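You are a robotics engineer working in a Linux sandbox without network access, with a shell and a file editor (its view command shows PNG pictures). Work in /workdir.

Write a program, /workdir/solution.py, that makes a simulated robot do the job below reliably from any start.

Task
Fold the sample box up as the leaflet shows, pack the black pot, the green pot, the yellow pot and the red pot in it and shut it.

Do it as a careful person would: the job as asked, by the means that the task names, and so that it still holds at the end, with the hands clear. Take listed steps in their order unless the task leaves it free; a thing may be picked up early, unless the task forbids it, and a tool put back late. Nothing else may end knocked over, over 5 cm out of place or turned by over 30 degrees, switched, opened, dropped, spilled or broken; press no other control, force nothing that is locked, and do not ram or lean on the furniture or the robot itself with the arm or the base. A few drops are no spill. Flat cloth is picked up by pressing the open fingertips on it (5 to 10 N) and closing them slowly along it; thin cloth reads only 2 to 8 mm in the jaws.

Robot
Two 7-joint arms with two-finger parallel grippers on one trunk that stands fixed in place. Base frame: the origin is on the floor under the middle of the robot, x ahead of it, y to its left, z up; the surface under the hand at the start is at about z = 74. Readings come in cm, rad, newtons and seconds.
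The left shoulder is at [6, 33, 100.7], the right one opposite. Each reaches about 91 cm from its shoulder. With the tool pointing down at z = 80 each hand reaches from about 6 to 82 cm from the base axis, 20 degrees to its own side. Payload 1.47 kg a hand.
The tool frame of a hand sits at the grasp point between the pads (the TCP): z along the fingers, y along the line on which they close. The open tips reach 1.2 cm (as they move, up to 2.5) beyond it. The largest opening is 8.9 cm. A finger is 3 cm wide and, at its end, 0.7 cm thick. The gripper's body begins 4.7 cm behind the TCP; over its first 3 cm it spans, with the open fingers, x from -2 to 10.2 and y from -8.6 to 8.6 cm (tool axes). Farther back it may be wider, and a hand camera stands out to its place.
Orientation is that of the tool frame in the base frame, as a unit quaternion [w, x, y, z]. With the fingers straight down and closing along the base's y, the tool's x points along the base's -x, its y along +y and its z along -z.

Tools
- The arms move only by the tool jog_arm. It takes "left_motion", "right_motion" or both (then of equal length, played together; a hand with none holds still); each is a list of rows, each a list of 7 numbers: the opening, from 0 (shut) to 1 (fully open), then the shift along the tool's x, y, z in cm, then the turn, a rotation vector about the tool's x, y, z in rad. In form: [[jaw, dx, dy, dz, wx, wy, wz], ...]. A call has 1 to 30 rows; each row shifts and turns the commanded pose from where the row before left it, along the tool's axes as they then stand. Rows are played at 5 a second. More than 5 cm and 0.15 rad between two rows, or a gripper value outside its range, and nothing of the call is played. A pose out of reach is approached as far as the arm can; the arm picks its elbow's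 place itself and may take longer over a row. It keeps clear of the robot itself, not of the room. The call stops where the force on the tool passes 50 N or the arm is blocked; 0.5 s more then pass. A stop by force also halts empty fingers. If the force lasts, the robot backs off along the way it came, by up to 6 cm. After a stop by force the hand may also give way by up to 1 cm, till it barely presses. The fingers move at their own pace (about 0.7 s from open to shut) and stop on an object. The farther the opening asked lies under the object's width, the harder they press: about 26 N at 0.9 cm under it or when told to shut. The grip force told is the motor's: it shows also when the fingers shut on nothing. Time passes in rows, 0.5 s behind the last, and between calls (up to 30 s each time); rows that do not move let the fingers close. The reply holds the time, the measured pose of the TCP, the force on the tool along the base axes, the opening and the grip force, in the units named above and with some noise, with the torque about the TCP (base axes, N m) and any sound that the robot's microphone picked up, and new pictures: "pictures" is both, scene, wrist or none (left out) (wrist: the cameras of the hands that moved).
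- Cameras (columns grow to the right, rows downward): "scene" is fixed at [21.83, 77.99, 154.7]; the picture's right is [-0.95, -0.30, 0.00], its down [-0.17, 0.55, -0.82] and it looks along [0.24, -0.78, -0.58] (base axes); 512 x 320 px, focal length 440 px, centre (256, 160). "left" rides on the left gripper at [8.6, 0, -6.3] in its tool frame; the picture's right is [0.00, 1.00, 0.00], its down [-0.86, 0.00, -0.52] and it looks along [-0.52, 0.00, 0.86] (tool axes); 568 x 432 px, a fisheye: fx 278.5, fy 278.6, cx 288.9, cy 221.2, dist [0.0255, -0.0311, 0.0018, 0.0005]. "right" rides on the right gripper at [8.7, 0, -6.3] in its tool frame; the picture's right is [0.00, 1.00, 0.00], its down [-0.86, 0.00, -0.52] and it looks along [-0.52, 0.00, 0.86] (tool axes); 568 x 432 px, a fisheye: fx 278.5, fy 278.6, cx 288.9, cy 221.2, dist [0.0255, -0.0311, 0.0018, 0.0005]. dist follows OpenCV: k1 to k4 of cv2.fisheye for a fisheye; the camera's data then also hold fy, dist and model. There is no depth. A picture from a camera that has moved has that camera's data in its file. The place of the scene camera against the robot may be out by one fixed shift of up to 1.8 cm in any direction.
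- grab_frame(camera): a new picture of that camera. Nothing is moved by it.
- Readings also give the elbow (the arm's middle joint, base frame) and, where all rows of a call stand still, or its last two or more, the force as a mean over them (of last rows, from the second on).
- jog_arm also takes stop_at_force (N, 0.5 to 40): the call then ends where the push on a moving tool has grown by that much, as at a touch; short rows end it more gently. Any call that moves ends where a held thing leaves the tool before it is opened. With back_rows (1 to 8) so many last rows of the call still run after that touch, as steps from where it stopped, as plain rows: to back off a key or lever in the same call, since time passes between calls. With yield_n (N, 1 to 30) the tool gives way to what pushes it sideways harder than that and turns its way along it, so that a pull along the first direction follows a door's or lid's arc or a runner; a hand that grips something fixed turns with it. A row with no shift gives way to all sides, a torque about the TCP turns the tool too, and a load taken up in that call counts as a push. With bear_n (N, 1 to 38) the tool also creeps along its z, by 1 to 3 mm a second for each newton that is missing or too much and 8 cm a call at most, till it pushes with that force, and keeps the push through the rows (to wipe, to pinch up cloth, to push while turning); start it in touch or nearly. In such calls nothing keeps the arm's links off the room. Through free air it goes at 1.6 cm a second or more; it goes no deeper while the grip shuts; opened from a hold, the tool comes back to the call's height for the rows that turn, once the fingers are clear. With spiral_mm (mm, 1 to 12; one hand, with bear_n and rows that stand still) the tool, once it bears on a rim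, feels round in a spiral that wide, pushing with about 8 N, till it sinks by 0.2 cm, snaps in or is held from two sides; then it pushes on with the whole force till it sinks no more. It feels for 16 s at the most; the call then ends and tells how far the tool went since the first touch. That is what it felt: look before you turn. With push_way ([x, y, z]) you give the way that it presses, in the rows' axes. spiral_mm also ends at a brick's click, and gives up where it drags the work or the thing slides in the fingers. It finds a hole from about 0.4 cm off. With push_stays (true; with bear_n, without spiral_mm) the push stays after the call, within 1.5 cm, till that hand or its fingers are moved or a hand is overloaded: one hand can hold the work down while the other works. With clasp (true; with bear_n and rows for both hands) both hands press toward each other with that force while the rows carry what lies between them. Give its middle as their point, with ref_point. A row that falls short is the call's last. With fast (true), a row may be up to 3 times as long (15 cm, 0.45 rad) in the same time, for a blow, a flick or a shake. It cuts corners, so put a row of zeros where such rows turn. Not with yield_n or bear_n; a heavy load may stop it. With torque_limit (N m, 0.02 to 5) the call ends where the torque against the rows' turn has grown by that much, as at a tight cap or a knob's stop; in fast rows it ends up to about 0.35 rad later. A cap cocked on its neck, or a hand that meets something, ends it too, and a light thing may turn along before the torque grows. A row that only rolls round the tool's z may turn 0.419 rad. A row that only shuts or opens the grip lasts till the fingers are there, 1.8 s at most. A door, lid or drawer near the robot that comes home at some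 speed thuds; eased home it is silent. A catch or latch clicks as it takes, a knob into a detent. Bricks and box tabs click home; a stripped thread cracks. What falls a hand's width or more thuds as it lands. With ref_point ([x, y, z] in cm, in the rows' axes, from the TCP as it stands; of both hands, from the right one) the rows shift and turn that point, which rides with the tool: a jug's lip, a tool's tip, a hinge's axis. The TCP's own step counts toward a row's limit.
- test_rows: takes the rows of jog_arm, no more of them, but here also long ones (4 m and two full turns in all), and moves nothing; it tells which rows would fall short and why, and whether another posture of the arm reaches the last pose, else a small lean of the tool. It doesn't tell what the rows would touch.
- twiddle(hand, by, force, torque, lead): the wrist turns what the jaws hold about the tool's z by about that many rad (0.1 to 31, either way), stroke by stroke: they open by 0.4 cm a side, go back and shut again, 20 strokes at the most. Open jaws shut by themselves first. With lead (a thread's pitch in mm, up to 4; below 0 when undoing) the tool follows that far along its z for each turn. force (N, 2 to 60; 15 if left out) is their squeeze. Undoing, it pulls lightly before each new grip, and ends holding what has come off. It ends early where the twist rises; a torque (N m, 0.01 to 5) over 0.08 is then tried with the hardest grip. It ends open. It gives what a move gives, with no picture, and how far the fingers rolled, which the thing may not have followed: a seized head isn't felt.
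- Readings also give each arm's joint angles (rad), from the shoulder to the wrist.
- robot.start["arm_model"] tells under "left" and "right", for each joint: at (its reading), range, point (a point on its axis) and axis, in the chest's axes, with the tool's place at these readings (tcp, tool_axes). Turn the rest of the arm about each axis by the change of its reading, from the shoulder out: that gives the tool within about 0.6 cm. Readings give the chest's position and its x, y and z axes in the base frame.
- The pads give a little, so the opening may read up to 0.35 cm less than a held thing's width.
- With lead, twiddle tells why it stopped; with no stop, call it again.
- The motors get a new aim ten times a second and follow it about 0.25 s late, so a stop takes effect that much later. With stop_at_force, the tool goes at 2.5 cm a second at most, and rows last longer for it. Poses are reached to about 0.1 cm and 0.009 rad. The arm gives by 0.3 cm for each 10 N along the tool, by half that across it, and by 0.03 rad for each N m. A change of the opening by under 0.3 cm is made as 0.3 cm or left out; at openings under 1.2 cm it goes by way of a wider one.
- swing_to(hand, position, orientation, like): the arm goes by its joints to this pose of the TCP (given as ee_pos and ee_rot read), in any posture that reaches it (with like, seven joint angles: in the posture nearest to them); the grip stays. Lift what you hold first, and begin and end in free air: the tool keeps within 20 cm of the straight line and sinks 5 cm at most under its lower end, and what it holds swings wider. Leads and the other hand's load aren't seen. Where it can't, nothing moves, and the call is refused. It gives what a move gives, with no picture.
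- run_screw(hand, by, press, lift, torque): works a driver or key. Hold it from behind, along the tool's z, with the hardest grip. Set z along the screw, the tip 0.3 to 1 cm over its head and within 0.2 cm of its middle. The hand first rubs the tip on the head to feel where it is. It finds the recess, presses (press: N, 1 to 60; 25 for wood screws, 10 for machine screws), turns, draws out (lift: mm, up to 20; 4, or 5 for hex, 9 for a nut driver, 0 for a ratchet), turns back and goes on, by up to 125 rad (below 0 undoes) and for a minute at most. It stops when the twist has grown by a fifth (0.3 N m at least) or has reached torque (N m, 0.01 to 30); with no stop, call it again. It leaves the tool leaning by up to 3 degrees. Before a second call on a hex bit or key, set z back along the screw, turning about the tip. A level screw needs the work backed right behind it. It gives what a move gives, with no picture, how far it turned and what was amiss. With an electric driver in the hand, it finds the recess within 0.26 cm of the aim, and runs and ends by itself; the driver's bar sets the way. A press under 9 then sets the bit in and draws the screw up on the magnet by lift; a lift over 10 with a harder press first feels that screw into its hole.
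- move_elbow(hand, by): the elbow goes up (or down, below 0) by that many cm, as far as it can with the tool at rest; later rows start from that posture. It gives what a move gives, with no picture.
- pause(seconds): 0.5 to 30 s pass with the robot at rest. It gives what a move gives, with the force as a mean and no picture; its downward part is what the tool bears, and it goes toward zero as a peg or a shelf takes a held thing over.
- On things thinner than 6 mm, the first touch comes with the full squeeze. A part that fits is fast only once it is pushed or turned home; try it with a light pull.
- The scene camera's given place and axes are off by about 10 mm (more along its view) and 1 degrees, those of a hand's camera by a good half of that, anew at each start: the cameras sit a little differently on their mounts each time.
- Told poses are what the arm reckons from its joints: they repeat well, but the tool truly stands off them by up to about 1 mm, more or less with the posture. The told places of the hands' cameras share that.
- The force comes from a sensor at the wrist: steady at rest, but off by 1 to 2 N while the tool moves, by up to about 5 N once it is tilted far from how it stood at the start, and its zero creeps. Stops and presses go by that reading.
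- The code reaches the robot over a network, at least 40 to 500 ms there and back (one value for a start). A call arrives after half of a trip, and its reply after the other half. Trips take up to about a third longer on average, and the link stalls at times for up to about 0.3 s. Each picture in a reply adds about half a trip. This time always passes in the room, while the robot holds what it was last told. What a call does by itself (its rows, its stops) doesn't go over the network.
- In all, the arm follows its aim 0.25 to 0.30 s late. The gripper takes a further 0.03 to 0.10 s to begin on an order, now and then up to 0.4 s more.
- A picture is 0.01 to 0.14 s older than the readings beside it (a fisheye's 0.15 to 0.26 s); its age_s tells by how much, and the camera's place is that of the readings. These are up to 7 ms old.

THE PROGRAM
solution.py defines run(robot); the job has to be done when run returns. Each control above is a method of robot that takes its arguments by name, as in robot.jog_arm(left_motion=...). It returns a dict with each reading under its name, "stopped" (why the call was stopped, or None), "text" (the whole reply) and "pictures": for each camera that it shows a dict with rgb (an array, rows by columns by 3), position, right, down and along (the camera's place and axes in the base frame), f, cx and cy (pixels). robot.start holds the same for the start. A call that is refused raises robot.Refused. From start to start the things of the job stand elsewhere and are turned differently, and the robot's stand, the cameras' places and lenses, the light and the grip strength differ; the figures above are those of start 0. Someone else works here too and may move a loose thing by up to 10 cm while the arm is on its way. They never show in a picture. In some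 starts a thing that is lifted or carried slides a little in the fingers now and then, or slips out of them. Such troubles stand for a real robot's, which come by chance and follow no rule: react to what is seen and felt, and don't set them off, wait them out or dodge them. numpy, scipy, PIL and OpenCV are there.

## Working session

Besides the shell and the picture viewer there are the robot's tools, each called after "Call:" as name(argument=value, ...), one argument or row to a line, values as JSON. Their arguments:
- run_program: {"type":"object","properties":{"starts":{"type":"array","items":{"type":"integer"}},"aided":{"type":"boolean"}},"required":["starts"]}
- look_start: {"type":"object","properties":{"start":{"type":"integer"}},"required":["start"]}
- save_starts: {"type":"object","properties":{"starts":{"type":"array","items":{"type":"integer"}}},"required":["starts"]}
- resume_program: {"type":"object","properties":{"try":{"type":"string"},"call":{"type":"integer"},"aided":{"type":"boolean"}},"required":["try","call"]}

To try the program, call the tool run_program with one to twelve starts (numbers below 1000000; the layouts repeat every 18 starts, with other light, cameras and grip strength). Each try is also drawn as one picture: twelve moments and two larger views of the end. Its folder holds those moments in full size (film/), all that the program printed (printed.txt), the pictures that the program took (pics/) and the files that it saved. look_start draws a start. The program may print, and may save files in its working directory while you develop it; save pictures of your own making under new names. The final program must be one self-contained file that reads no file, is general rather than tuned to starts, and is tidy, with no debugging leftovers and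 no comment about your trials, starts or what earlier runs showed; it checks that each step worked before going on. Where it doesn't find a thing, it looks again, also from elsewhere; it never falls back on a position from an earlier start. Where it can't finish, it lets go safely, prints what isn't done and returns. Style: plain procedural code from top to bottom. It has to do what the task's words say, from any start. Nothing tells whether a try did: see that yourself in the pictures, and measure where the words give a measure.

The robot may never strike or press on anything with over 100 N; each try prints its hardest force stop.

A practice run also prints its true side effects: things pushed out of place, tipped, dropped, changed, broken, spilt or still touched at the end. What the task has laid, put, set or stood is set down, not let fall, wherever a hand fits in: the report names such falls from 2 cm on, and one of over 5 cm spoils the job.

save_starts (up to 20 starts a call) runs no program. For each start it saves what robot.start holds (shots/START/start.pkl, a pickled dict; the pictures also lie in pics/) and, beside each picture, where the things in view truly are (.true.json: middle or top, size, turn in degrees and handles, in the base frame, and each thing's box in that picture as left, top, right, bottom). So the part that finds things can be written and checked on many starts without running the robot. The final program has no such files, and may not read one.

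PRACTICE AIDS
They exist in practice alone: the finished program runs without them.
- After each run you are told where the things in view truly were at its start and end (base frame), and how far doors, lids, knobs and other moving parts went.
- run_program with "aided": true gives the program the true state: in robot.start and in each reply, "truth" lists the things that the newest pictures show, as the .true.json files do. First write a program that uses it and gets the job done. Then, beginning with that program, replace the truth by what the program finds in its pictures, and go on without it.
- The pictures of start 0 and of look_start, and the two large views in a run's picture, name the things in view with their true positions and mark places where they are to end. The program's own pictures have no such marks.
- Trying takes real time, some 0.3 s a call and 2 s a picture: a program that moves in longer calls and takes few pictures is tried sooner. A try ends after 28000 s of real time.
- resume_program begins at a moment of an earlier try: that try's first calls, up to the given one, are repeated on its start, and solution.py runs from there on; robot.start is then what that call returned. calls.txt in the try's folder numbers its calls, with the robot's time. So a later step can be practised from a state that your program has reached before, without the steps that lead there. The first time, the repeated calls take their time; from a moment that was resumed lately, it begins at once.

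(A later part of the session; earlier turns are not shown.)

Call:
run_program(
  starts=[174,37,56,96,18,77,21,22,25,27,31,33],
  aided=true,
)

```text
start 174: the program ran to its end; ended at 953 s after 370 calls; force stops 1, the hardest at 56 N; side effects: none; picture: runs/057_start174/film.png
truly, at the start (base frame, cm): sample box middle [39.5, -10.8, 74.1], turned -15.0 degrees; black pot middle [61.7, 2.3, 75.2], turned -49.0 degrees; sample box inside top [39.6, -10.6, 74.3], turned -15.0 degrees; green pot middle [59.2, 19.3, 75.2], turned -84.0 degrees; yellow pot middle [63.2, -13.3, 75.2], turned -148.0 degrees; red pot middle [58.0, -23.8, 75.2], turned -73.0 degrees; sample box lid middle [45.2, 10.4, 74.1], turned to 0.0 degrees (shut 90.0, open 0.0); sample box left lid wing middle [35.9, 13.2, 74.1], turned to 0.0 degrees (shut 90.0, open 0.0); sample box lid flap middle [47.8, 20.3, 74.1], turned to 0.0 degrees (shut 90.0, open 0.0); sample box right lid wing middle [54.6, 8.2, 74.1], turned to 0.0 degrees (shut 90.0, open 0.0); sample box back wall middle [42.4, 0.1, 74.1], turned to -0.0 degrees (shut 90.0, open 0.0); sample box front wall middle [36.6, -21.6, 74.1], turned to -0.0 degrees (shut 90.0, open 0.0); sample box wall top middle [35.9, -24.4, 74.1], turned to -0.0 degrees (shut 90.0, open 0.0); sample box left back ear middle [32.1, 2.8, 74.1], turned to 0.0 degrees (shut 90.0, open 0.0); sample box right front ear middle [46.9, -24.4, 74.1], turned to -0.0 degrees (shut 90.0, open 0.0); sample box inner wall middle [35.1, -27.2, 74.1], turned to -0.0 degrees (shut 90.0, open 0.0)
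truly, at the end (base frame, cm): sample box inside top [39.8, -7.1, 74.3], turned -1.0 degrees; sample box wall top middle [39.7, -15.6, 79.2], turned to 93.2 degrees (shut 90.0, open 0.0); sample box front wall middle [39.7, -16.0, 76.7], turned to 89.5 degrees (shut 90.0, open 0.0); sample box inner wall middle [39.7, -15.3, 76.7], turned to 86.0 degrees (shut 90.0, open 0.0); sample box lid flap middle [39.7, -14.8, 76.5], turned to 85.2 degrees (shut 90.0, open 0.0); sample box lid middle [39.8, -6.6, 78.9], turned to 94.6 degrees (shut 90.0, open 0.0); sample box left lid wing middle [32.2, -6.8, 76.9], turned to 93.1 degrees (shut 90.0, open 0.0); sample box left side middle [31.6, -7.2, 76.7], turned to 89.7 degrees (shut 90.0, open 0.0); sample box right lid wing middle [47.4, -6.9, 76.9], turned to 93.6 degrees (shut 90.0, open 0.0); sample box right side middle [48.0, -7.4, 76.7], turned to 89.7 degrees (shut 90.0, open 0.0); sample box back wall middle [39.9, 1.5, 76.7], turned to 87.7 degrees (shut 90.0, open 0.0)
truly, parts that move: sample box lid turns from 90 (shut) to 0 (open) degrees: 0 at the start, -0.4 to 94.6 on the way, 94.6 at the end; sample box left lid wing turns from 90 (shut) to 0 (open) degrees: 0 at the start, -0.1 to 161.5 on the way, 93.1 at the end; sample box lid flap turns from 90 (shut) to 0 (open) degrees: 0 at the start, 0 to 117.9 on the way, 85.2 at the end; sample box right lid wing turns from 90 (shut) to 0 (open) degrees: 0 at the start, 0 to 162.6 on the way, 93.6 at the end; sample box back wall turns from 90 (shut) to 0 (open) degrees: -0 at the start, -0.7 to 90.5 on the way, 87.7 at the end; sample box front wall turns from 90 (shut) to 0 (open) degrees: -0 at the start, -0.2 to 90.6 on the way, 89.5 at the end; sample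 box wall top turns from 90 (shut) to 0 (open) degrees: -0 at the start, -0 to 94.2 on the way, 93.2 at the end; sample box left back ear turns from 90 (shut) to 0 (open) degrees: 0 at the start, -24.4 to 164.4 on the way, 90.9 at the end
shut_lid: a move was stopped (stopped in row 7 (left hand): the force on the tool passed its limit at 56 N (the readings are from after the stop); the commanded pose is now the measured one)
The box is folded, packed and shut.

start 37: the program ran to its end; ended at 1054 s after 447 calls; force stops 0; side effects: none; picture: runs/057_start37/film.png
truly, at the start (base frame, cm): sample box middle [34.7, -13.6, 74.1], turned -6.0 degrees; black pot middle [54.8, -4.4, 75.2], turned -26.0 degrees; sample box inside top [34.8, -13.5, 74.3], turned -6.0 degrees; green pot middle [50.2, 19.9, 75.2], turned 35.0 degrees; yellow pot middle [55.1, 7.9, 75.2], turned -29.0 degrees; red pot middle [54.4, -12.2, 75.2], turned 117.0 degrees; sample box right side middle [45.4, -14.7, 74.1], turned to -0.0 degrees (shut 90.0, open 0.0); sample box right front ear middle [44.3, -25.9, 74.1], turned to -0.0 degrees (shut 90.0, open 0.0); sample box leaflet middle [71.0, 1.9, 87.3], turned -91.0 degrees; sample box front wall middle [33.6, -24.8, 74.1], turned to -0.0 degrees (shut 90.0, open 0.0); sample box lid flap middle [38.0, 18.4, 74.1], turned to 0.0 degrees (shut 90.0, open 0.0); sample box right lid wing middle [46.6, 7.5, 74.1], turned to 0.0 degrees (shut 90.0, open 0.0); sample box wall top middle [33.3, -27.7, 74.1], turned to -0.0 degrees (shut 90.0, open 0.0); sample box right back ear middle [46.5, -3.6, 74.1], turned to 0.0 degrees (shut 90.0, open 0.0); sample box inner wall middle [33.0, -30.5, 74.1], turned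 to -0.0 degrees (shut 90.0, open 0.0); sample box back wall middle [35.9, -2.5, 74.1], turned to -0.0 degrees (shut 90.0, open 0.0)
truly, at the end (base frame, cm): sample box inside top [39.0, -1.6, 74.3], turned 0.0 degrees; sample box wall top middle [39.0, -10.1, 79.3], turned to 87.7 degrees (shut 90.0, open 0.0); sample box front wall middle [39.0, -10.4, 76.7], turned to 89.4 degrees (shut 90.0, open 0.0); sample box inner wall middle [39.0, -9.7, 76.8], turned to 91.5 degrees (shut 90.0, open 0.0); sample box lid flap middle [39.0, -9.3, 76.5], turned to 87.0 degrees (shut 90.0, open 0.0); sample box lid middle [39.0, -1.2, 78.9], turned to 93.0 degrees (shut 90.0, open 0.0); sample box left lid wing middle [31.3, -1.4, 76.9], turned to 91.7 degrees (shut 90.0, open 0.0); sample box left side middle [30.8, -1.7, 76.7], turned to 89.6 degrees (shut 90.0, open 0.0); sample box right lid wing middle [46.6, -1.4, 76.9], turned to 92.9 degrees (shut 90.0, open 0.0); sample box right side middle [47.2, -1.7, 76.7], turned to 89.5 degrees (shut 90.0, open 0.0); sample box back wall middle [39.0, 7.0, 76.7], turned to 89.3 degrees (shut 90.0, open 0.0); sample box leaflet middle [71.0, 1.9, 87.3], turned -91.0 degrees
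truly, parts that move: sample box right side turns from 90 (shut) to 0 (open) degrees: -0 at the start, -0 to 145.4 on the way, 89.5 at the end; sample box right front ear turns from 90 (shut) to 0 (open) degrees: -0 at the start, -25.9 to 162.5 on the way, 89.6 at the end; sample box front wall turns from 90 (shut) to 0 (open) degrees: -0 at the start, -0.2 to 90.5 on the way, 89.4 at the end; sample box lid flap turns from 90 (shut) to 0 (open) degrees: 0 at the start, 0 to 124.2 on the way, 87 at the end; sample box right lid wing turns from 90 (shut) to 0 (open) degrees: 0 at the start, 0 to 161.6 on the way, 92.9 at the end; sample box wall top turns from 90 (shut) to 0 (open) degrees: -0 at the start, -0 to 89.4 on the way, 87.7 at the end; sample box right back ear turns from 90 (shut) to 0 (open) degrees: 0 at the start, -25.8 to 161.7 on the way, 90.1 at the end; sample box inner wall turns from 90 (shut) to 0 (open) degrees: -0 at the start, -0 to 131.5 on the way, 91.5 at the end
fold_side: the panel's edge was not felt
The box is folded, packed and shut.

start 56: the program ran to its end; ended at 905 s after 384 calls; force stops 0; side effects: none; picture: runs/057_start56/film.png
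truly, at the start (base frame, cm): sample box middle [46.2, -13.4, 74.1], turned 0.0 degrees; black pot middle [69.9, -6.7, 75.2], turned -136.0 degrees; sample box inside top [46.2, -13.3, 74.3], turned 0.0 degrees; green pot middle [63.2, -4.7, 75.2], turned 101.0 degrees; yellow pot middle [64.3, -19.2, 75.2], turned -63.0 degrees; red pot middle [73.7, -26.8, 75.2], turned -101.0 degrees; sample box left lid wing middle [36.6, 8.9, 74.1], turned to 0.0 degrees (shut 90.0, open 0.0); sample box left front ear middle [35.5, -24.7, 74.1], turned to -0.0 degrees (shut 90.0, open 0.0); sample box lid middle [46.3, 8.5, 74.1], turned to 0.0 degrees (shut 90.0, open 0.0); sample box left back ear middle [35.6, -2.2, 74.1], turned to 0.0 degrees (shut 90.0, open 0.0); sample box front wall middle [46.2, -24.7, 74.1], turned to -0.0 degrees (shut 90.0, open 0.0); sample box wall top middle [46.2, -27.5, 74.1], turned to -0.0 degrees (shut 90.0, open 0.0); sample box inner wall middle [46.2, -30.4, 74.1], turned to -0.0 degrees (shut 90.0, open 0.0); sample box back wall middle [46.3, -2.2, 74.1], turned to -0.0 degrees (shut 90.0, open 0.0); sample box left side middle [35.5, -13.4, 74.1], turned to -0.0 degrees (shut 90.0, open 0.0); sample box lid flap middle [46.3, 18.7, 74.1], turned to 0.0 degrees (shut 90.0, open 0.0)
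truly, at the end (base frame, cm): sample box inside top [49.0, -5.8, 74.3], turned 0.0 degrees; sample box wall top middle [49.1, -14.3, 79.3], turned to 88.6 degrees (shut 90.0, open 0.0); sample box front wall middle [49.1, -14.6, 76.7], turned to 89.4 degrees (shut 90.0, open 0.0); sample box inner wall middle [49.1, -13.9, 76.8], turned to 90.6 degrees (shut 90.0, open 0.0); sample box lid flap middle [49.1, -13.5, 76.5], turned to 86.7 degrees (shut 90.0, open 0.0); sample box lid middle [49.0, -5.4, 78.9], turned to 93.3 degrees (shut 90.0, open 0.0); sample box left lid wing middle [41.5, -5.6, 76.9], turned to 93.8 degrees (shut 90.0, open 0.0); sample box left side middle [40.9, -6.0, 76.7], turned to 89.6 degrees (shut 90.0, open 0.0); sample box right lid wing middle [56.7, -5.6, 76.9], turned to 92.6 degrees (shut 90.0, open 0.0); sample box right side middle [57.2, -5.9, 76.7], turned to 89.5 degrees (shut 90.0, open 0.0); sample box back wall middle [49.0, 2.8, 76.7], turned to 88.9 degrees (shut 90.0, open 0.0)
truly, parts that move: sample box left lid wing turns from 90 (shut) to 0 (open) degrees: 0 at the start, -0.1 to 163.1 on the way, 93.8 at the end; sample box left front ear turns from 90 (shut) to 0 (open) degrees: -0 at the start, -27.9 to 161.2 on the way, 89.6 at the end; sample box lid turns from 90 (shut) to 0 (open) degrees: 0 at the start, -0.6 to 93.3 on the way, 93.3 at the end; sample box left back ear turns from 90 (shut) to 0 (open) degrees: 0 at the start, -27.9 to 164 on the way, 91.3 at the end; sample box front wall turns from 90 (shut) to 0 (open) degrees: -0 at the start, -0.1 to 90.6 on the way, 89.4 at the end; sample box wall top turns from 90 (shut) to 0 (open) degrees: -0 at the start, -0 to 90.7 on the way, 88.6 at the end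; sample box inner wall turns from 90 (shut) to 0 (open) degrees: -0 at the start, -0 to 134.7 on the way, 90.6 at the end; sample box back wall turns from 90 (shut) to 0 (open) degrees: -0 at the start, -1.1 to 90.5 on the way, 88.9 at the end
The box is folded, packed and shut.

start 96: the program ran to its end; ended at 1008 s after 384 calls; force stops 0; side effects: none; picture: runs/057_start96/film.png
truly, at the start (base frame, cm): sample box middle [43.3, 0.1, 74.1], turned 0.0 degrees; black pot middle [64.6, 12.4, 75.2], turned 44.0 degrees; sample box inside top [43.3, 0.3, 74.3], turned 0.0 degrees; green pot middle [66.7, -5.2, 75.2], turned 45.0 degrees; yellow pot middle [63.0, -26.1, 75.2], turned 1.0 degrees; red pot middle [66.8, -14.3, 75.2], turned 59.0 degrees; sample box lid middle [43.4, 22.0, 74.1], turned to 0.0 degrees (shut 90.0, open 0.0); sample box inner wall middle [43.3, -16.9, 74.1], turned to -0.0 degrees (shut 90.0, open 0.0); sample box back wall middle [43.3, 11.3, 74.1], turned to -0.0 degrees (shut 90.0, open 0.0); sample box wall top middle [43.3, -14.0, 74.1], turned to -0.0 degrees (shut 90.0, open 0.0); sample box left lid wing middle [33.7, 22.4, 74.1], turned to 0.0 degrees (shut 90.0, open 0.0); sample box right lid wing middle [53.1, 22.3, 74.1], turned to 0.0 degrees (shut 90.0, open 0.0); sample box left back ear middle [32.6, 11.3, 74.1], turned to 0.0 degrees (shut 90.0, open 0.0); sample box front wall middle [43.3, -11.1, 74.1], turned to -0.0 degrees (shut 90.0, open 0.0); sample box left front ear middle [32.6, -11.1, 74.1], turned to -0.0 degrees (shut 90.0, open 0.0); sample box right back ear middle [54.0, 11.2, 74.1], turned to 0.0 degrees (shut 90.0, open 0.0)
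truly, at the end (base frame, cm): sample box inside top [44.0, 0.6, 74.3], turned 0.0 degrees; sample box wall top middle [44.0, -8.0, 79.3], turned to 87.8 degrees (shut 90.0, open 0.0); sample box front wall middle [44.0, -8.3, 76.7], turned to 89.4 degrees (shut 90.0, open 0.0); sample box inner wall middle [44.0, -7.6, 76.8], turned to 91.4 degrees (shut 90.0, open 0.0); sample box lid flap middle [44.0, -7.2, 76.5], turned to 87.3 degrees (shut 90.0, open 0.0); sample box lid middle [44.0, 0.9, 78.9], turned to 92.8 degrees (shut 90.0, open 0.0); sample box left lid wing middle [36.4, 0.7, 76.9], turned to 93.0 degrees (shut 90.0, open 0.0); sample box left side middle [35.8, 0.4, 76.7], turned to 89.6 degrees (shut 90.0, open 0.0); sample box right lid wing middle [51.5, 0.7, 76.9], turned to 94.2 degrees (shut 90.0, open 0.0); sample box right side middle [52.2, 0.4, 76.7], turned to 89.5 degrees (shut 90.0, open 0.0); sample box back wall middle [44.0, 9.1, 76.7], turned to 89.5 degrees (shut 90.0, open 0.0)
truly, parts that move: sample box lid turns from 90 (shut) to 0 (open) degrees: 0 at the start, -0.3 to 92.8 on the way, 92.8 at the end; sample box inner wall turns from 90 (shut) to 0 (open) degrees: -0 at the start, -0.5 to 130.6 on the way, 91.4 at the end; sample box back wall turns from 90 (shut) to 0 (open) degrees: -0 at the start, -0.7 to 90.5 on the way, 89.5 at the end; sample box wall top turns from 90 (shut) to 0 (open) degrees: -0 at the start, -0.4 to 89.7 on the way, 87.8 at the end; sample box left lid wing turns from 90 (shut) to 0 (open) degrees: 0 at the start, -0.1 to 161 on the way, 93 at the end; sample box right lid wing turns from 90 (shut) to 0 (open) degrees: 0 at the start, 0 to 163.4 on the way, 94.2 at the end; sample box left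 back ear turns from 90 (shut) to 0 (open) degrees: 0 at the start, -20.7 to 163.5 on the way, 91.3 at the end; sample box front wall turns from 90 (shut) to 0 (open) degrees: -0 at the start, -0.2 to 90.6 on the way, 89.4 at the end
fold_side: the panel's edge slipped off the fingers
fold_front: the panel's edge slipped off the fingers
The box is folded, packed and shut.

start 18: the program ran to its end; ended at 986 s after 402 calls; force stops 0; side effects: none; picture: runs/057_start18/film.png
truly, at the start (base frame, cm): sample box middle [45.7, -18.4, 74.1], turned -165.0 degrees; black pot middle [66.4, -24.6, 75.2], turned 146.0 degrees; sample box inside top [45.8, -18.6, 74.3], turned -165.0 degrees; green pot middle [64.5, 5.4, 75.2], turned -21.0 degrees; yellow pot middle [66.0, -0.9, 75.2], turned -92.0 degrees; red pot middle [62.6, -13.9, 75.2], turned -84.0 degrees; sample box right back ear middle [38.3, -32.0, 74.1], turned to 0.0 degrees (shut 90.0, open 0.0); sample box right side middle [35.4, -21.2, 74.1], turned to -0.0 degrees (shut 90.0, open 0.0); sample box back wall middle [48.7, -29.3, 74.1], turned to -0.0 degrees (shut 90.0, open 0.0); sample box right lid wing middle [42.2, -42.5, 74.1], turned to 0.0 degrees (shut 90.0, open 0.0); sample box right front ear middle [32.5, -10.4, 74.1], turned to -0.0 degrees (shut 90.0, open 0.0); sample box lid middle [51.5, -39.6, 74.1], turned to 0.0 degrees (shut 90.0, open 0.0); sample box front wall middle [42.8, -7.6, 74.1], turned to -0.0 degrees (shut 90.0, open 0.0); sample box left back ear middle [59.0, -26.4, 74.1], turned to 0.0 degrees (shut 90.0, open 0.0); sample box left side middle [56.1, -15.6, 74.1], turned to -0.0 degrees (shut 90.0, open 0.0); sample box wall top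 middle [42.0, -4.8, 74.1], turned to -0.0 degrees (shut 90.0, open 0.0)
truly, at the end (base frame, cm): sample box inside top [44.0, 6.1, 74.3], turned -179.0 degrees; sample box wall top middle [43.9, 14.6, 79.3], turned to 86.8 degrees (shut 90.0, open 0.0); sample box front wall middle [43.9, 14.9, 76.7], turned to 89.4 degrees (shut 90.0, open 0.0); sample box inner wall middle [43.9, 14.2, 76.8], turned to 92.4 degrees (shut 90.0, open 0.0); sample box lid flap middle [43.9, 13.8, 76.5], turned to 86.9 degrees (shut 90.0, open 0.0); sample box lid middle [44.0, 5.6, 78.9], turned to 93.2 degrees (shut 90.0, open 0.0); sample box right lid wing middle [36.5, 5.8, 76.9], turned to 94.7 degrees (shut 90.0, open 0.0); sample box right side middle [35.8, 6.1, 76.7], turned to 89.5 degrees (shut 90.0, open 0.0); sample box left lid wing middle [51.6, 6.0, 76.9], turned to 92.8 degrees (shut 90.0, open 0.0); sample box left side middle [52.2, 6.4, 76.7], turned to 89.6 degrees (shut 90.0, open 0.0); sample box back wall middle [44.2, -2.5, 76.7], turned to 89.1 degrees (shut 90.0, open 0.0)
truly, parts that move: sample box right back ear turns from 90 (shut) to 0 (open) degrees: 0 at the start, -19.1 to 162.4 on the way, 90.6 at the end; sample box right side turns from 90 (shut) to 0 (open) degrees: -0 at the start, -0.1 to 142.9 on the way, 89.5 at the end; sample box back wall turns from 90 (shut) to 0 (open) degrees: -0 at the start, -0.8 to 90.5 on the way, 89.1 at the end; sample box right lid wing turns from 90 (shut) to 0 (open) degrees: 0 at the start, -0.2 to 164.5 on the way, 94.7 at the end; sample box right front ear turns from 90 (shut) to 0 (open) degrees: -0 at the start, -19.1 to 164.4 on the way, 89.6 at the end; sample box lid turns from 90 (shut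) to 0 (open) degrees: 0 at the start, -0.8 to 93.2 on the way, 93.2 at the end; sample box front wall turns from 90 (shut) to 0 (open) degrees: -0 at the start, -0.2 to 90.5 on the way, 89.4 at the end; sample box left back ear turns from 90 (shut) to 0 (open) degrees: 0 at the start, -26.2 to 163.9 on the way, 91.4 at the end
pack_pot: the black pot was not caught
The box is folded, packed and shut.

start 77: the program ran to its end; ended at 852 s after 341 calls; force stops 0; side effects: none; picture: runs/057_start77/film.png
truly, at the start (base frame, cm): sample box middle [44.7, -10.9, 74.1], turned 10.0 degrees; black pot middle [58.7, -27.6, 75.2], turned -53.0 degrees; sample box inside top [44.7, -10.7, 74.3], turned 10.0 degrees; green pot middle [63.7, -5.5, 75.2], turned -119.0 degrees; yellow pot middle [67.7, -15.5, 75.2], turned -81.0 degrees; red pot middle [63.7, 9.7, 75.2], turned 36.0 degrees; sample box inner wall middle [47.8, -27.6, 74.1], turned to -0.0 degrees (shut 90.0, open 0.0); sample box wall top middle [47.3, -24.8, 74.1], turned to -0.0 degrees (shut 90.0, open 0.0); sample box front wall middle [46.7, -22.0, 74.1], turned to -0.0 degrees (shut 90.0, open 0.0); sample box right lid wing middle [50.2, 12.7, 74.1], turned to 0.0 degrees (shut 90.0, open 0.0); sample box right back ear middle [53.2, 2.0, 74.1], turned to 0.0 degrees (shut 90.0, open 0.0); sample box left front ear middle [36.2, -23.9, 74.1], turned to -0.0 degrees (shut 90.0, open 0.0); sample box lid middle [40.8, 10.7, 74.1], turned to 0.0 degrees (shut 90.0, open 0.0); sample box back wall middle [42.7, 0.1, 74.1], turned to -0.0 degrees (shut 90.0, open 0.0); sample box right front ear middle [57.3, -20.1, 74.1], turned to -0.0 degrees (shut 90.0, open 0.0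); sample box lid flap middle [38.9, 20.7, 74.1], turned to 0.0 degrees (shut 90.0, open 0.0)
truly, at the end (base frame, cm): sample box inside top [44.6, -9.7, 74.3], turned -1.0 degrees; sample box wall top middle [44.5, -18.2, 79.3], turned to 87.2 degrees (shut 90.0, open 0.0); sample box front wall middle [44.5, -18.6, 76.7], turned to 89.4 degrees (shut 90.0, open 0.0); sample box inner wall middle [44.5, -17.8, 76.8], turned to 92.0 degrees (shut 90.0, open 0.0); sample box lid flap middle [44.5, -17.5, 76.5], turned to 87.5 degrees (shut 90.0, open 0.0); sample box lid middle [44.6, -9.3, 78.9], turned to 92.6 degrees (shut 90.0, open 0.0); sample box left lid wing middle [37.1, -9.5, 76.9], turned to 94.4 degrees (shut 90.0, open 0.0); sample box left side middle [36.5, -9.8, 76.7], turned to 89.5 degrees (shut 90.0, open 0.0); sample box right lid wing middle [52.2, -9.7, 76.9], turned to 94.5 degrees (shut 90.0, open 0.0); sample box right side middle [52.8, -10.0, 76.7], turned to 89.5 degrees (shut 90.0, open 0.0); sample box back wall middle [44.7, -1.2, 76.7], turned to 89.7 degrees (shut 90.0, open 0.0)
truly, parts that move: sample box inner wall turns from 90 (shut) to 0 (open) degrees: -0 at the start, -0.4 to 132 on the way, 92 at the end; sample box wall top turns from 90 (shut) to 0 (open) degrees: -0 at the start, -0.3 to 89.1 on the way, 87.2 at the end; sample box front wall turns from 90 (shut) to 0 (open) degrees: -0 at the start, -0.1 to 90.5 on the way, 89.4 at the end; sample box right lid wing turns from 90 (shut) to 0 (open) degrees: 0 at the start, 0 to 164.6 on the way, 94.5 at the end; sample box right back ear turns from 90 (shut) to 0 (open) degrees: 0 at the start, -25.7 to 162.5 on the way, 90.6 at the end; sample box left front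 ear turns from 90 (shut) to 0 (open) degrees: -0 at the start, -27.6 to 162.7 on the way, 89.6 at the end; sample box lid turns from 90 (shut) to 0 (open) degrees: 0 at the start, -0.2 to 92.6 on the way, 92.6 at the end; sample box back wall turns from 90 (shut) to 0 (open) degrees: -0 at the start, -0.9 to 90.5 on the way, 89.7 at the end
The box is folded, packed and shut.

start 21: the program ran to its end; ended at 1080 s after 419 calls; force stops 0; side effects: none; picture: runs/057_start21/film.png
truly, at the start (base frame, cm): sample box middle [35.7, -0.2, 74.1], turned -160.0 degrees; black pot middle [55.9, 1.4, 75.2], turned 150.0 degrees; sample box inside top [35.7, -0.4, 74.3], turned -160.0 degrees; green pot middle [58.6, 11.6, 75.2], turned -14.0 degrees; yellow pot middle [54.5, 21.3, 75.2], turned 19.0 degrees; red pot middle [58.2, -12.2, 75.2], turned 171.0 degrees; sample box left front ear middle [41.8, 14.0, 74.1], turned to -0.0 degrees (shut 90.0, open 0.0); sample box lid middle [43.2, -20.8, 74.1], turned to 0.0 degrees (shut 90.0, open 0.0); sample box inner wall middle [29.8, 15.7, 74.1], turned to -0.0 degrees (shut 90.0, open 0.0); sample box wall top middle [30.8, 13.0, 74.1], turned to -0.0 degrees (shut 90.0, open 0.0); sample box back wall middle [39.5, -10.8, 74.1], turned to -0.0 degrees (shut 90.0, open 0.0); sample box front wall middle [31.8, 10.3, 74.1], turned to -0.0 degrees (shut 90.0, open 0.0); sample box left lid wing middle [52.4, -17.8, 74.1], turned to 0.0 degrees (shut 90.0, open 0.0); sample box right lid wing middle [34.3, -24.5, 74.1], turned to 0.0 degrees (shut 90.0, open 0.0); sample box left back ear middle [49.6, -7.0, 74.1], turned to 0.0 degrees (shut 90.0, open 0.0); sample box lid flap middle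 [46.8, -30.4, 74.1], turned to 0.0 degrees (shut 90.0, open 0.0)
truly, at the end (base frame, cm): sample box inside top [39.9, 5.7, 74.3], turned -180.0 degrees; sample box wall top middle [39.9, 14.3, 79.3], turned to 88.1 degrees (shut 90.0, open 0.0); sample box front wall middle [39.9, 14.6, 76.7], turned to 89.4 degrees (shut 90.0, open 0.0); sample box lid flap middle [39.9, 13.4, 76.8], turned to 86.3 degrees (shut 90.0, open 0.0); sample box inner wall middle [39.9, 13.9, 76.8], turned to 91.1 degrees (shut 90.0, open 0.0); sample box lid middle [39.9, 5.2, 79.1], turned to 93.4 degrees (shut 90.0, open 0.0); sample box right lid wing middle [32.4, 5.5, 77.1], turned to 94.1 degrees (shut 90.0, open 0.0); sample box right side middle [31.7, 5.9, 76.7], turned to 89.6 degrees (shut 90.0, open 0.0); sample box left lid wing middle [47.4, 5.5, 77.1], turned to 95.6 degrees (shut 90.0, open 0.0); sample box left side middle [48.1, 5.9, 76.7], turned to 89.5 degrees (shut 90.0, open 0.0); sample box back wall middle [39.9, -2.8, 76.7], turned to 87.6 degrees (shut 90.0, open 0.0); sample box leaflet middle [73.8, 9.3, 87.3], turned -90.0 degrees
truly, parts that move: sample box left front ear turns from 90 (shut) to 0 (open) degrees: -0 at the start, -24.2 to 161.6 on the way, 89.6 at the end; sample box lid turns from 90 (shut) to 0 (open) degrees: 0 at the start, -0.3 to 93.4 on the way, 93.4 at the end; sample box inner wall turns from 90 (shut) to 0 (open) degrees: -0 at the start, -0 to 131.4 on the way, 91.1 at the end; sample box wall top turns from 90 (shut) to 0 (open) degrees: -0 at the start, -0 to 89.9 on the way, 88.1 at the end; sample box back wall turns from 90 (shut) to 0 (open) degrees: -0 at the start, -1.2 to 90.5 on the way, 87.6 at the end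; sample box front wall turns from 90 (shut) to 0 (open) degrees: -0 at the start, -0.2 to 90.5 on the way, 89.4 at the end; sample box left lid wing turns from 90 (shut) to 0 (open) degrees: 0 at the start, 0 to 165.6 on the way, 95.6 at the end; sample box right lid wing turns from 90 (shut) to 0 (open) degrees: 0 at the start, -0.1 to 162.7 on the way, 94.1 at the end
fold_ears: a move was stopped (stopped in row 16 (left hand): the force on the tool changed by as much as was asked; the commanded pose now lies on the row's line, as far along as the tool got)
The box is folded, packed and shut.

start 22: the program ran to its end; ended at 995 s after 366 calls; force stops 0; side effects: none; picture: runs/057_start22/film.png
truly, at the start (base frame, cm): sample box middle [39.1, -7.7, 74.1], turned -4.0 degrees; black pot middle [57.5, 8.1, 75.2], turned -38.0 degrees; sample box inside top [39.1, -7.5, 74.3], turned -4.0 degrees; green pot middle [49.9, -28.2, 75.2], turned -153.0 degrees; yellow pot middle [56.9, -6.9, 75.2], turned -82.0 degrees; red pot middle [57.3, -14.6, 75.2], turned -52.0 degrees; sample box right back ear middle [50.6, 2.7, 74.1], turned to 0.0 degrees (shut 90.0, open 0.0); sample box back wall middle [39.9, 3.5, 74.1], turned to -0.0 degrees (shut 90.0, open 0.0); sample box right lid wing middle [50.4, 13.8, 74.1], turned to 0.0 degrees (shut 90.0, open 0.0); sample box lid middle [40.7, 14.2, 74.1], turned to 0.0 degrees (shut 90.0, open 0.0); sample box right side middle [49.8, -8.5, 74.1], turned to -0.0 degrees (shut 90.0, open 0.0); sample box left back ear middle [29.3, 4.2, 74.1], turned to 0.0 degrees (shut 90.0, open 0.0); sample box left lid wing middle [31.1, 15.2, 74.1], turned to 0.0 degrees (shut 90.0, open 0.0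); sample box lid flap middle [41.4, 24.4, 74.1], turned to 0.0 degrees (shut 90.0, open 0.0); sample box leaflet middle [73.0, -4.5, 87.3], turned -94.0 degrees; sample box inner wall middle [37.9, -24.6, 74.1], turned to -0.0 degrees (shut 90.0, open 0.0)
truly, at the end (base frame, cm): sample box inside top [39.8, -7.6, 74.3], turned -4.0 degrees; sample box wall top middle [39.2, -16.1, 79.3], turned to 87.4 degrees (shut 90.0, open 0.0); sample box front wall middle [39.2, -16.4, 76.7], turned to 89.4 degrees (shut 90.0, open 0.0); sample box inner wall middle [39.2, -15.7, 76.8], turned to 91.8 degrees (shut 90.0, open 0.0); sample box lid flap middle [39.2, -15.3, 76.5], turned to 87.7 degrees (shut 90.0, open 0.0); sample box lid middle [39.8, -7.2, 78.9], turned to 92.5 degrees (shut 90.0, open 0.0); sample box left lid wing middle [32.2, -6.9, 76.9], turned to 92.6 degrees (shut 90.0, open 0.0); sample box left side middle [31.6, -7.2, 76.7], turned to 89.6 degrees (shut 90.0, open 0.0); sample box right lid wing middle [47.3, -8.0, 76.9], turned to 94.9 degrees (shut 90.0, open 0.0); sample box right side middle [47.9, -8.3, 76.7], turned to 89.5 degrees (shut 90.0, open 0.0); sample box back wall middle [40.4, 0.9, 76.7], turned to 89.8 degrees (shut 90.0, open 0.0); sample box leaflet middle [73.0, -4.5, 87.3], turned -94.0 degrees
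truly, parts that move: sample box right back ear turns from 90 (shut) to 0 (open) degrees: 0 at the start, -27.9 to 160.6 on the way, 90.1 at the end; sample box back wall turns from 90 (shut) to 0 (open) degrees: -0 at the start, -0.7 to 90.5 on the way, 89.8 at the end; sample box right lid wing turns from 90 (shut) to 0 (open) degrees: 0 at the start, -0.1 to 164 on the way, 94.9 at the end; sample box lid turns from 90 (shut) to 0 (open) degrees: 0 at the start, -1.2 to 92.5 on the way, 92.5 at the end; sample box right side turns from 90 (shut) to 0 (open) degrees: -0 at the start, -0 to 146.6 on the way, 89.5 at the end; sample box left back ear turns from 90 (shut) to 0 (open) degrees: 0 at the start, -18.1 to 165.7 on the way, 93.5 at the end; sample box left lid wing turns from 90 (shut) to 0 (open) degrees: 0 at the start, -0.1 to 160 on the way, 92.6 at the end; sample box lid flap turns from 90 (shut) to 0 (open) degrees: 0 at the start, 0 to 122.8 on the way, 87.7 at the end
The box is folded, packed and shut.

start 25: the program ran to its end; ended at 868 s after 342 calls; force stops 0; side effects: none; picture: runs/057_start25/film.png
truly, at the start (base frame, cm): sample box middle [39.3, -18.8, 74.1], turned -7.0 degrees; black pot middle [58.4, -6.6, 75.2], turned 31.0 degrees; sample box inside top [39.4, -18.6, 74.3], turned -7.0 degrees; green pot middle [60.9, 0.4, 75.2], turned 147.0 degrees; yellow pot middle [58.0, 14.6, 75.2], turned 101.0 degrees; red pot middle [61.5, -19.0, 75.2], turned 117.0 degrees; sample box lid flap middle [43.0, 13.2, 74.1], turned to 0.0 degrees (shut 90.0, open 0.0); sample box lid middle [41.8, 3.0, 74.1], turned to 0.0 degrees (shut 90.0, open 0.0); sample box right lid wing middle [51.5, 2.3, 74.1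], turned to 0.0 degrees (shut 90.0, open 0.0); sample box left lid wing middle [32.3, 4.5, 74.1], turned to 0.0 degrees (shut 90.0, open 0.0); sample box back wall middle [40.6, -7.6, 74.1], turned to -0.0 degrees (shut 90.0, open 0.0); sample box right back ear middle [51.2, -8.9, 74.1], turned to 0.0 degrees (shut 90.0, open 0.0); sample box front wall middle [38.1, -29.9, 74.1], turned to -0.0 degrees (shut 90.0, open 0.0); sample box wall top middle [37.7, -32.8, 74.1], turned to -0.0 degrees (shut 90.0, open 0.0); sample box inner wall middle [37.4, -35.6, 74.1], turned to -0.0 degrees (shut 90.0, open 0.0); sample box left back ear middle [30.0, -6.4, 74.1], turned to 0.0 degrees (shut 90.0, open 0.0)
truly, at the end (base frame, cm): sample box inside top [39.4, -9.9, 74.3], turned -1.0 degrees; sample box wall top middle [39.3, -18.4, 79.3], turned to 88.0 degrees (shut 90.0, open 0.0); sample box front wall middle [39.3, -18.8, 76.7], turned to 89.4 degrees (shut 90.0, open 0.0); sample box inner wall middle [39.3, -18.1, 76.8], turned to 91.2 degrees (shut 90.0, open 0.0); sample box lid flap middle [39.3, -17.7, 76.5], turned to 87.3 degrees (shut 90.0, open 0.0); sample box lid middle [39.5, -9.5, 78.9], turned to 92.8 degrees (shut 90.0, open 0.0); sample box left lid wing middle [32.0, -9.7, 76.9], turned to 96.8 degrees (shut 90.0, open 0.0); sample box left side middle [31.3, -10.0, 76.7], turned to 89.6 degrees (shut 90.0, open 0.0); sample box right lid wing middle [47.0, -9.9, 76.9], turned to 95.0 degrees (shut 90.0, open 0.0); sample box right side middle [47.6, -10.2, 76.7], turned to 89.5 degrees (shut 90.0, open 0.0); sample box back wall middle [39.6, -1.4, 76.7], turned to 89.5 degrees (shut 90.0, open 0.0)
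truly, parts that move: sample box lid flap turns from 90 (shut) to 0 (open) degrees: 0 at the start, 0 to 120.1 on the way, 87.3 at the end; sample box lid turns from 90 (shut) to 0 (open) degrees: 0 at the start, -0.3 to 92.8 on the way, 92.8 at the end; sample box right lid wing turns from 90 (shut) to 0 (open) degrees: 0 at the start, 0 to 164.7 on the way, 95 at the end; sample box left lid wing turns from 90 (shut) to 0 (open) degrees: 0 at the start, -0.1 to 167.9 on the way, 96.8 at the end; sample box back wall turns from 90 (shut) to 0 (open) degrees: -0 at the start, -1 to 90.5 on the way, 89.5 at the end; sample box right back ear turns from 90 (shut) to 0 (open) degrees: 0 at the start, -27.4 to 159.9 on the way, 90.1 at the end; sample box front wall turns from 90 (shut) to 0 (open) degrees: -0 at the start, -0 to 90.6 on the way, 89.4 at the end; sample box wall top turns from 90 (shut) to 0 (open) degrees: -0 at the start, -0 to 89.7 on the way, 88 at the end
The box is folded, packed and shut.

start 27: the program ran to its end; ended at 844 s after 355 calls; force stops 0; side effects: none; picture: runs/057_start27/film.png
truly, at the start (base frame, cm): sample box middle [47.1, -9.7, 74.1], turned 4.0 degrees; black pot middle [65.4, 15.4, 75.2], turned 108.0 degrees; sample box inside top [47.1, -9.5, 74.3], turned 4.0 degrees; green pot middle [57.2, 31.3, 75.2], turned -23.0 degrees; yellow pot middle [64.9, 4.4, 75.2], turned 73.0 degrees; red pot middle [67.0, -8.9, 75.2], turned 153.0 degrees; sample box right front ear middle [58.5, -20.2, 74.1], turned to -0.0 degrees (shut 90.0, open 0.0); sample box inner wall middle [48.2, -26.6, 74.1], turned to -0.0 degrees (shut 90.0, open 0.0); sample box wall top middle [48.0, -23.8, 74.1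], turned to -0.0 degrees (shut 90.0, open 0.0); sample box lid flap middle [45.0, 22.4, 74.1], turned to 0.0 degrees (shut 90.0, open 0.0); sample box front wall middle [47.8, -20.9, 74.1], turned to -0.0 degrees (shut 90.0, open 0.0); sample box right side middle [57.8, -9.0, 74.1], turned to -0.0 degrees (shut 90.0, open 0.0); sample box lid middle [45.7, 12.2, 74.1], turned to 0.0 degrees (shut 90.0, open 0.0); sample box left lid wing middle [36.0, 11.9, 74.1], turned to 0.0 degrees (shut 90.0, open 0.0); sample box right lid wing middle [55.3, 13.2, 74.1], turned to 0.0 degrees (shut 90.0, open 0.0); sample box back wall middle [46.4, 1.5, 74.1], turned to -0.0 degrees (shut 90.0, open 0.0)
truly, at the end (base frame, cm): sample box inside top [43.8, -5.6, 74.3], turned -1.0 degrees; sample box wall top middle [43.7, -14.2, 79.3], turned to 87.5 degrees (shut 90.0, open 0.0); sample box front wall middle [43.7, -14.5, 76.7], turned to 89.4 degrees (shut 90.0, open 0.0); sample box inner wall middle [43.7, -13.8, 76.8], turned to 91.7 degrees (shut 90.0, open 0.0); sample box lid flap middle [43.7, -13.4, 76.5], turned to 87.6 degrees (shut 90.0, open 0.0); sample box lid middle [43.8, -5.3, 78.9], turned to 92.6 degrees (shut 90.0, open 0.0); sample box left lid wing middle [36.2, -5.4, 76.9], turned to 93.5 degrees (shut 90.0, open 0.0); sample box left side middle [35.6, -5.7, 76.7], turned to 89.5 degrees (shut 90.0, open 0.0); sample box right lid wing middle [51.3, -5.6, 76.9], turned to 94.4 degrees (shut 90.0, open 0.0); sample box right side middle [51.9, -5.9, 76.7], turned to 89.5 degrees (shut 90.0, open 0.0); sample box back wall middle [43.8, 2.9, 76.7], turned to 89.8 degrees (shut 90.0, open 0.0)
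truly, parts that move: sample box right front ear turns from 90 (shut) to 0 (open) degrees: -0 at the start, -24.3 to 162.8 on the way, 89.6 at the end; sample box inner wall turns from 90 (shut) to 0 (open) degrees: -0 at the start, -0 to 131.6 on the way, 91.7 at the end; sample box wall top turns from 90 (shut) to 0 (open) degrees: -0 at the start, -0 to 89.3 on the way, 87.5 at the end; sample box lid flap turns from 90 (shut) to 0 (open) degrees: 0 at the start, 0 to 122.3 on the way, 87.6 at the end; sample box front wall turns from 90 (shut) to 0 (open) degrees: -0 at the start, -0.2 to 90.5 on the way, 89.4 at the end; sample box right side turns from 90 (shut) to 0 (open) degrees: -0 at the start, -0 to 144.9 on the way, 89.5 at the end; sample box lid turns from 90 (shut) to 0 (open) degrees: 0 at the start, -0.2 to 92.6 on the way, 92.6 at the end; sample box left lid wing turns from 90 (shut) to 0 (open) degrees: 0 at the start, -0.2 to 163 on the way, 93.5 at the end
The box is folded, packed and shut.

start 31: the program ran to its end; ended at 1112 s after 442 calls; force stops 1, the hardest at 50 N; side effects: none; picture: runs/057_start31/film.png
truly, at the start (base frame, cm): sample box middle [36.3, -13.9, 74.1], turned -162.0 degrees; black pot middle [43.8, 9.2, 75.2], turned 62.0 degrees; sample box inside top [36.4, -14.0, 74.3], turned -162.0 degrees; green pot middle [50.7, 16.6, 75.2], turned 127.0 degrees; yellow pot middle [57.4, -2.9, 75.2], turned -96.0 degrees; red pot middle [56.7, -14.2, 75.2], turned 106.0 degrees; sample box left front ear middle [42.9, 0.2, 74.1], turned to -0.0 degrees (shut 90.0, open 0.0); sample box back wall middle [39.9, -24.5, 74.1], turned to -0.0 degrees (shut 90.0, open 0.0); sample box left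 back ear middle [50.0, -21.1, 74.1], turned to 0.0 degrees (shut 90.0, open 0.0); sample box left side middle [46.5, -10.5, 74.1], turned to -0.0 degrees (shut 90.0, open 0.0); sample box inner wall middle [31.0, 2.2, 74.1], turned to -0.0 degrees (shut 90.0, open 0.0); sample box wall top middle [31.9, -0.5, 74.1], turned to -0.0 degrees (shut 90.0, open 0.0); sample box right back ear middle [29.7, -27.8, 74.1], turned to 0.0 degrees (shut 90.0, open 0.0); sample box front wall middle [32.8, -3.2, 74.1], turned to -0.0 degrees (shut 90.0, open 0.0); sample box lid middle [43.3, -34.7, 74.1], turned to 0.0 degrees (shut 90.0, open 0.0); sample box right side middle [26.2, -17.2, 74.1], turned to -0.0 degrees (shut 90.0, open 0.0)
truly, at the end (base frame, cm): sample box inside top [39.1, 5.9, 74.3], turned -180.0 degrees; sample box wall top middle [39.0, 14.5, 79.3], turned to 87.7 degrees (shut 90.0, open 0.0); sample box front wall middle [39.0, 14.8, 76.7], turned to 89.4 degrees (shut 90.0, open 0.0); sample box inner wall middle [39.0, 14.1, 76.8], turned to 91.5 degrees (shut 90.0, open 0.0); sample box lid flap middle [39.0, 13.7, 76.5], turned to 87.1 degrees (shut 90.0, open 0.0); sample box lid middle [39.1, 5.6, 78.9], turned to 92.9 degrees (shut 90.0, open 0.0); sample box right lid wing middle [31.5, 5.8, 76.9], turned to 93.9 degrees (shut 90.0, open 0.0); sample box right side middle [30.9, 6.1, 76.7], turned to 89.6 degrees (shut 90.0, open 0.0); sample box left lid wing middle [46.6, 5.8, 76.9], turned to 93.0 degrees (shut 90.0, open 0.0); sample box left side middle [47.2, 6.1, 76.7], turned to 89.5 degrees (shut 90.0, open 0.0); sample box back wall middle [39.1, -2.6, 76.7], turned to 89.4 degrees (shut 90.0, open 0.0); sample box leaflet middle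 [73.5, -4.1, 87.3], turned -93.0 degrees
truly, parts that move: sample box left front ear turns from 90 (shut) to 0 (open) degrees: -0 at the start, -26.3 to 162.9 on the way, 89.6 at the end; sample box back wall turns from 90 (shut) to 0 (open) degrees: -0 at the start, -0.7 to 90.5 on the way, 89.4 at the end; sample box left back ear turns from 90 (shut) to 0 (open) degrees: 0 at the start, -26.2 to 161.6 on the way, 90.2 at the end; sample box left side turns from 90 (shut) to 0 (open) degrees: -0 at the start, -0 to 145.6 on the way, 89.5 at the end; sample box inner wall turns from 90 (shut) to 0 (open) degrees: -0 at the start, -0 to 133.9 on the way, 91.5 at the end; sample box wall top turns from 90 (shut) to 0 (open) degrees: -0 at the start, -0 to 89.6 on the way, 87.7 at the end; sample box right back ear turns from 90 (shut) to 0 (open) degrees: 0 at the start, -27.9 to 165.5 on the way, 92.2 at the end; sample box front wall turns from 90 (shut) to 0 (open) degrees: -0 at the start, -0.2 to 90.5 on the way, 89.4 at the end
fold_wing: a move was stopped (stopped in row 7 (right hand): the force on the tool passed its limit at 50 N (the readings are from after the stop); the commanded pose is now the measured one)
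The box is folded, packed and shut.

start 33: the program ran to its end; ended at 975 s after 382 calls; force stops 0; side effects: none; picture: runs/057_start33/film.png
truly, at the start (base frame, cm): sample box middle [36.5, 7.3, 74.1], turned -9.0 degrees; black pot middle [56.6, 15.7, 75.2], turned -123.0 degrees; sample box inside top [36.6, 7.5, 74.3], turned -9.0 degrees; green pot middle [62.5, 5.8, 75.2], turned 178.0 degrees; yellow pot middle [63.5, 27.3, 75.2], turned 17.0 degrees; red pot middle [59.7, -6.1, 75.2], turned 116.0 degrees; sample box lid middle [40.1, 28.9, 74.1], turned to 0.0 degrees (shut 90.0, open 0.0); sample box right lid wing middle [49.7, 27.7, 74.1], turned to 0.0 degrees (shut 90.0, open 0.0); sample box lid flap middle [41.7, 39.0, 74.1], turned to 0.0 degrees (shut 90.0, open 0.0); sample box back wall middle [38.4, 18.4, 74.1], turned to -0.0 degrees (shut 90.0, open 0.0); sample box front wall middle [34.7, -3.8, 74.1], turned to -0.0 degrees (shut 90.0, open 0.0); sample box wall top middle [34.3, -6.6, 74.1], turned to -0.0 degrees (shut 90.0, open 0.0); sample box right back ear middle [48.9, 16.6, 74.1], turned to 0.0 degrees (shut 90.0, open 0.0); sample box left lid wing middle [30.6, 30.8, 74.1], turned to 0.0 degrees (shut 90.0, open 0.0); sample box right front ear middle [45.3, -5.5, 74.1], turned to -0.0 degrees (shut 90.0, open 0.0); sample box inner wall middle [33.8, -9.4, 74.1], turned to -0.0 degrees (shut 90.0, open 0.0)
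truly, at the end (base frame, cm): sample box middle [39.1, -3.7, 74.1], turned -1.0 degrees; sample box inside top [39.1, -3.6, 74.3], turned -1.0 degrees; sample box wall top middle [39.0, -12.1, 79.3], turned to 87.5 degrees (shut 90.0, open 0.0); sample box front wall middle [39.0, -12.4, 76.7], turned to 89.4 degrees (shut 90.0, open 0.0); sample box inner wall middle [39.0, -11.7, 76.8], turned to 91.7 degrees (shut 90.0, open 0.0); sample box lid flap middle [39.0, -11.3, 76.5], turned to 87.2 degrees (shut 90.0, open 0.0); sample box lid middle [39.1, -3.2, 78.9], turned to 92.9 degrees (shut 90.0, open 0.0); sample box left lid wing middle [31.5, -3.4, 76.9], turned to 93.7 degrees (shut 90.0, open 0.0); sample box left side middle [30.9, -3.6, 76.7], turned to 89.6 degrees (shut 90.0, open 0.0); sample box right lid wing middle [46.6, -3.5, 76.9], turned to 94.0 degrees (shut 90.0, open 0.0); sample box right side middle [47.2, -3.8, 76.7], turned to 89.5 degrees (shut 90.0, open 0.0); sample box back wall middle [39.2, 5.0, 76.7], turned to 89.5 degrees (shut 90.0, open 0.0)
truly, parts that move: sample box lid turns from 90 (shut) to 0 (open) degrees: 0 at the start, -0.3 to 92.9 on the way, 92.9 at the end; sample box right lid wing turns from 90 (shut) to 0 (open) degrees: 0 at the start, -0.1 to 163.3 on the way, 94 at the end; sample box lid flap turns from 90 (shut) to 0 (open) degrees: 0 at the start, 0 to 124.7 on the way, 87.2 at the end; sample box back wall turns from 90 (shut) to 0 (open) degrees: -0 at the start, -0.7 to 90.5 on the way, 89.5 at the end; sample box front wall turns from 90 (shut) to 0 (open) degrees: -0 at the start, -0.2 to 90.6 on the way, 89.4 at the end; sample box wall top turns from 90 (shut) to 0 (open) degrees: -0 at the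 start, -0 to 89.3 on the way, 87.5 at the end; sample box right back ear turns from 90 (shut) to 0 (open) degrees: 0 at the start, -27.5 to 162.1 on the way, 90.2 at the end; sample box left lid wing turns from 90 (shut) to 0 (open) degrees: 0 at the start, -0.1 to 162.8 on the way, 93.7 at the end
The box is folded, packed and shut.
```

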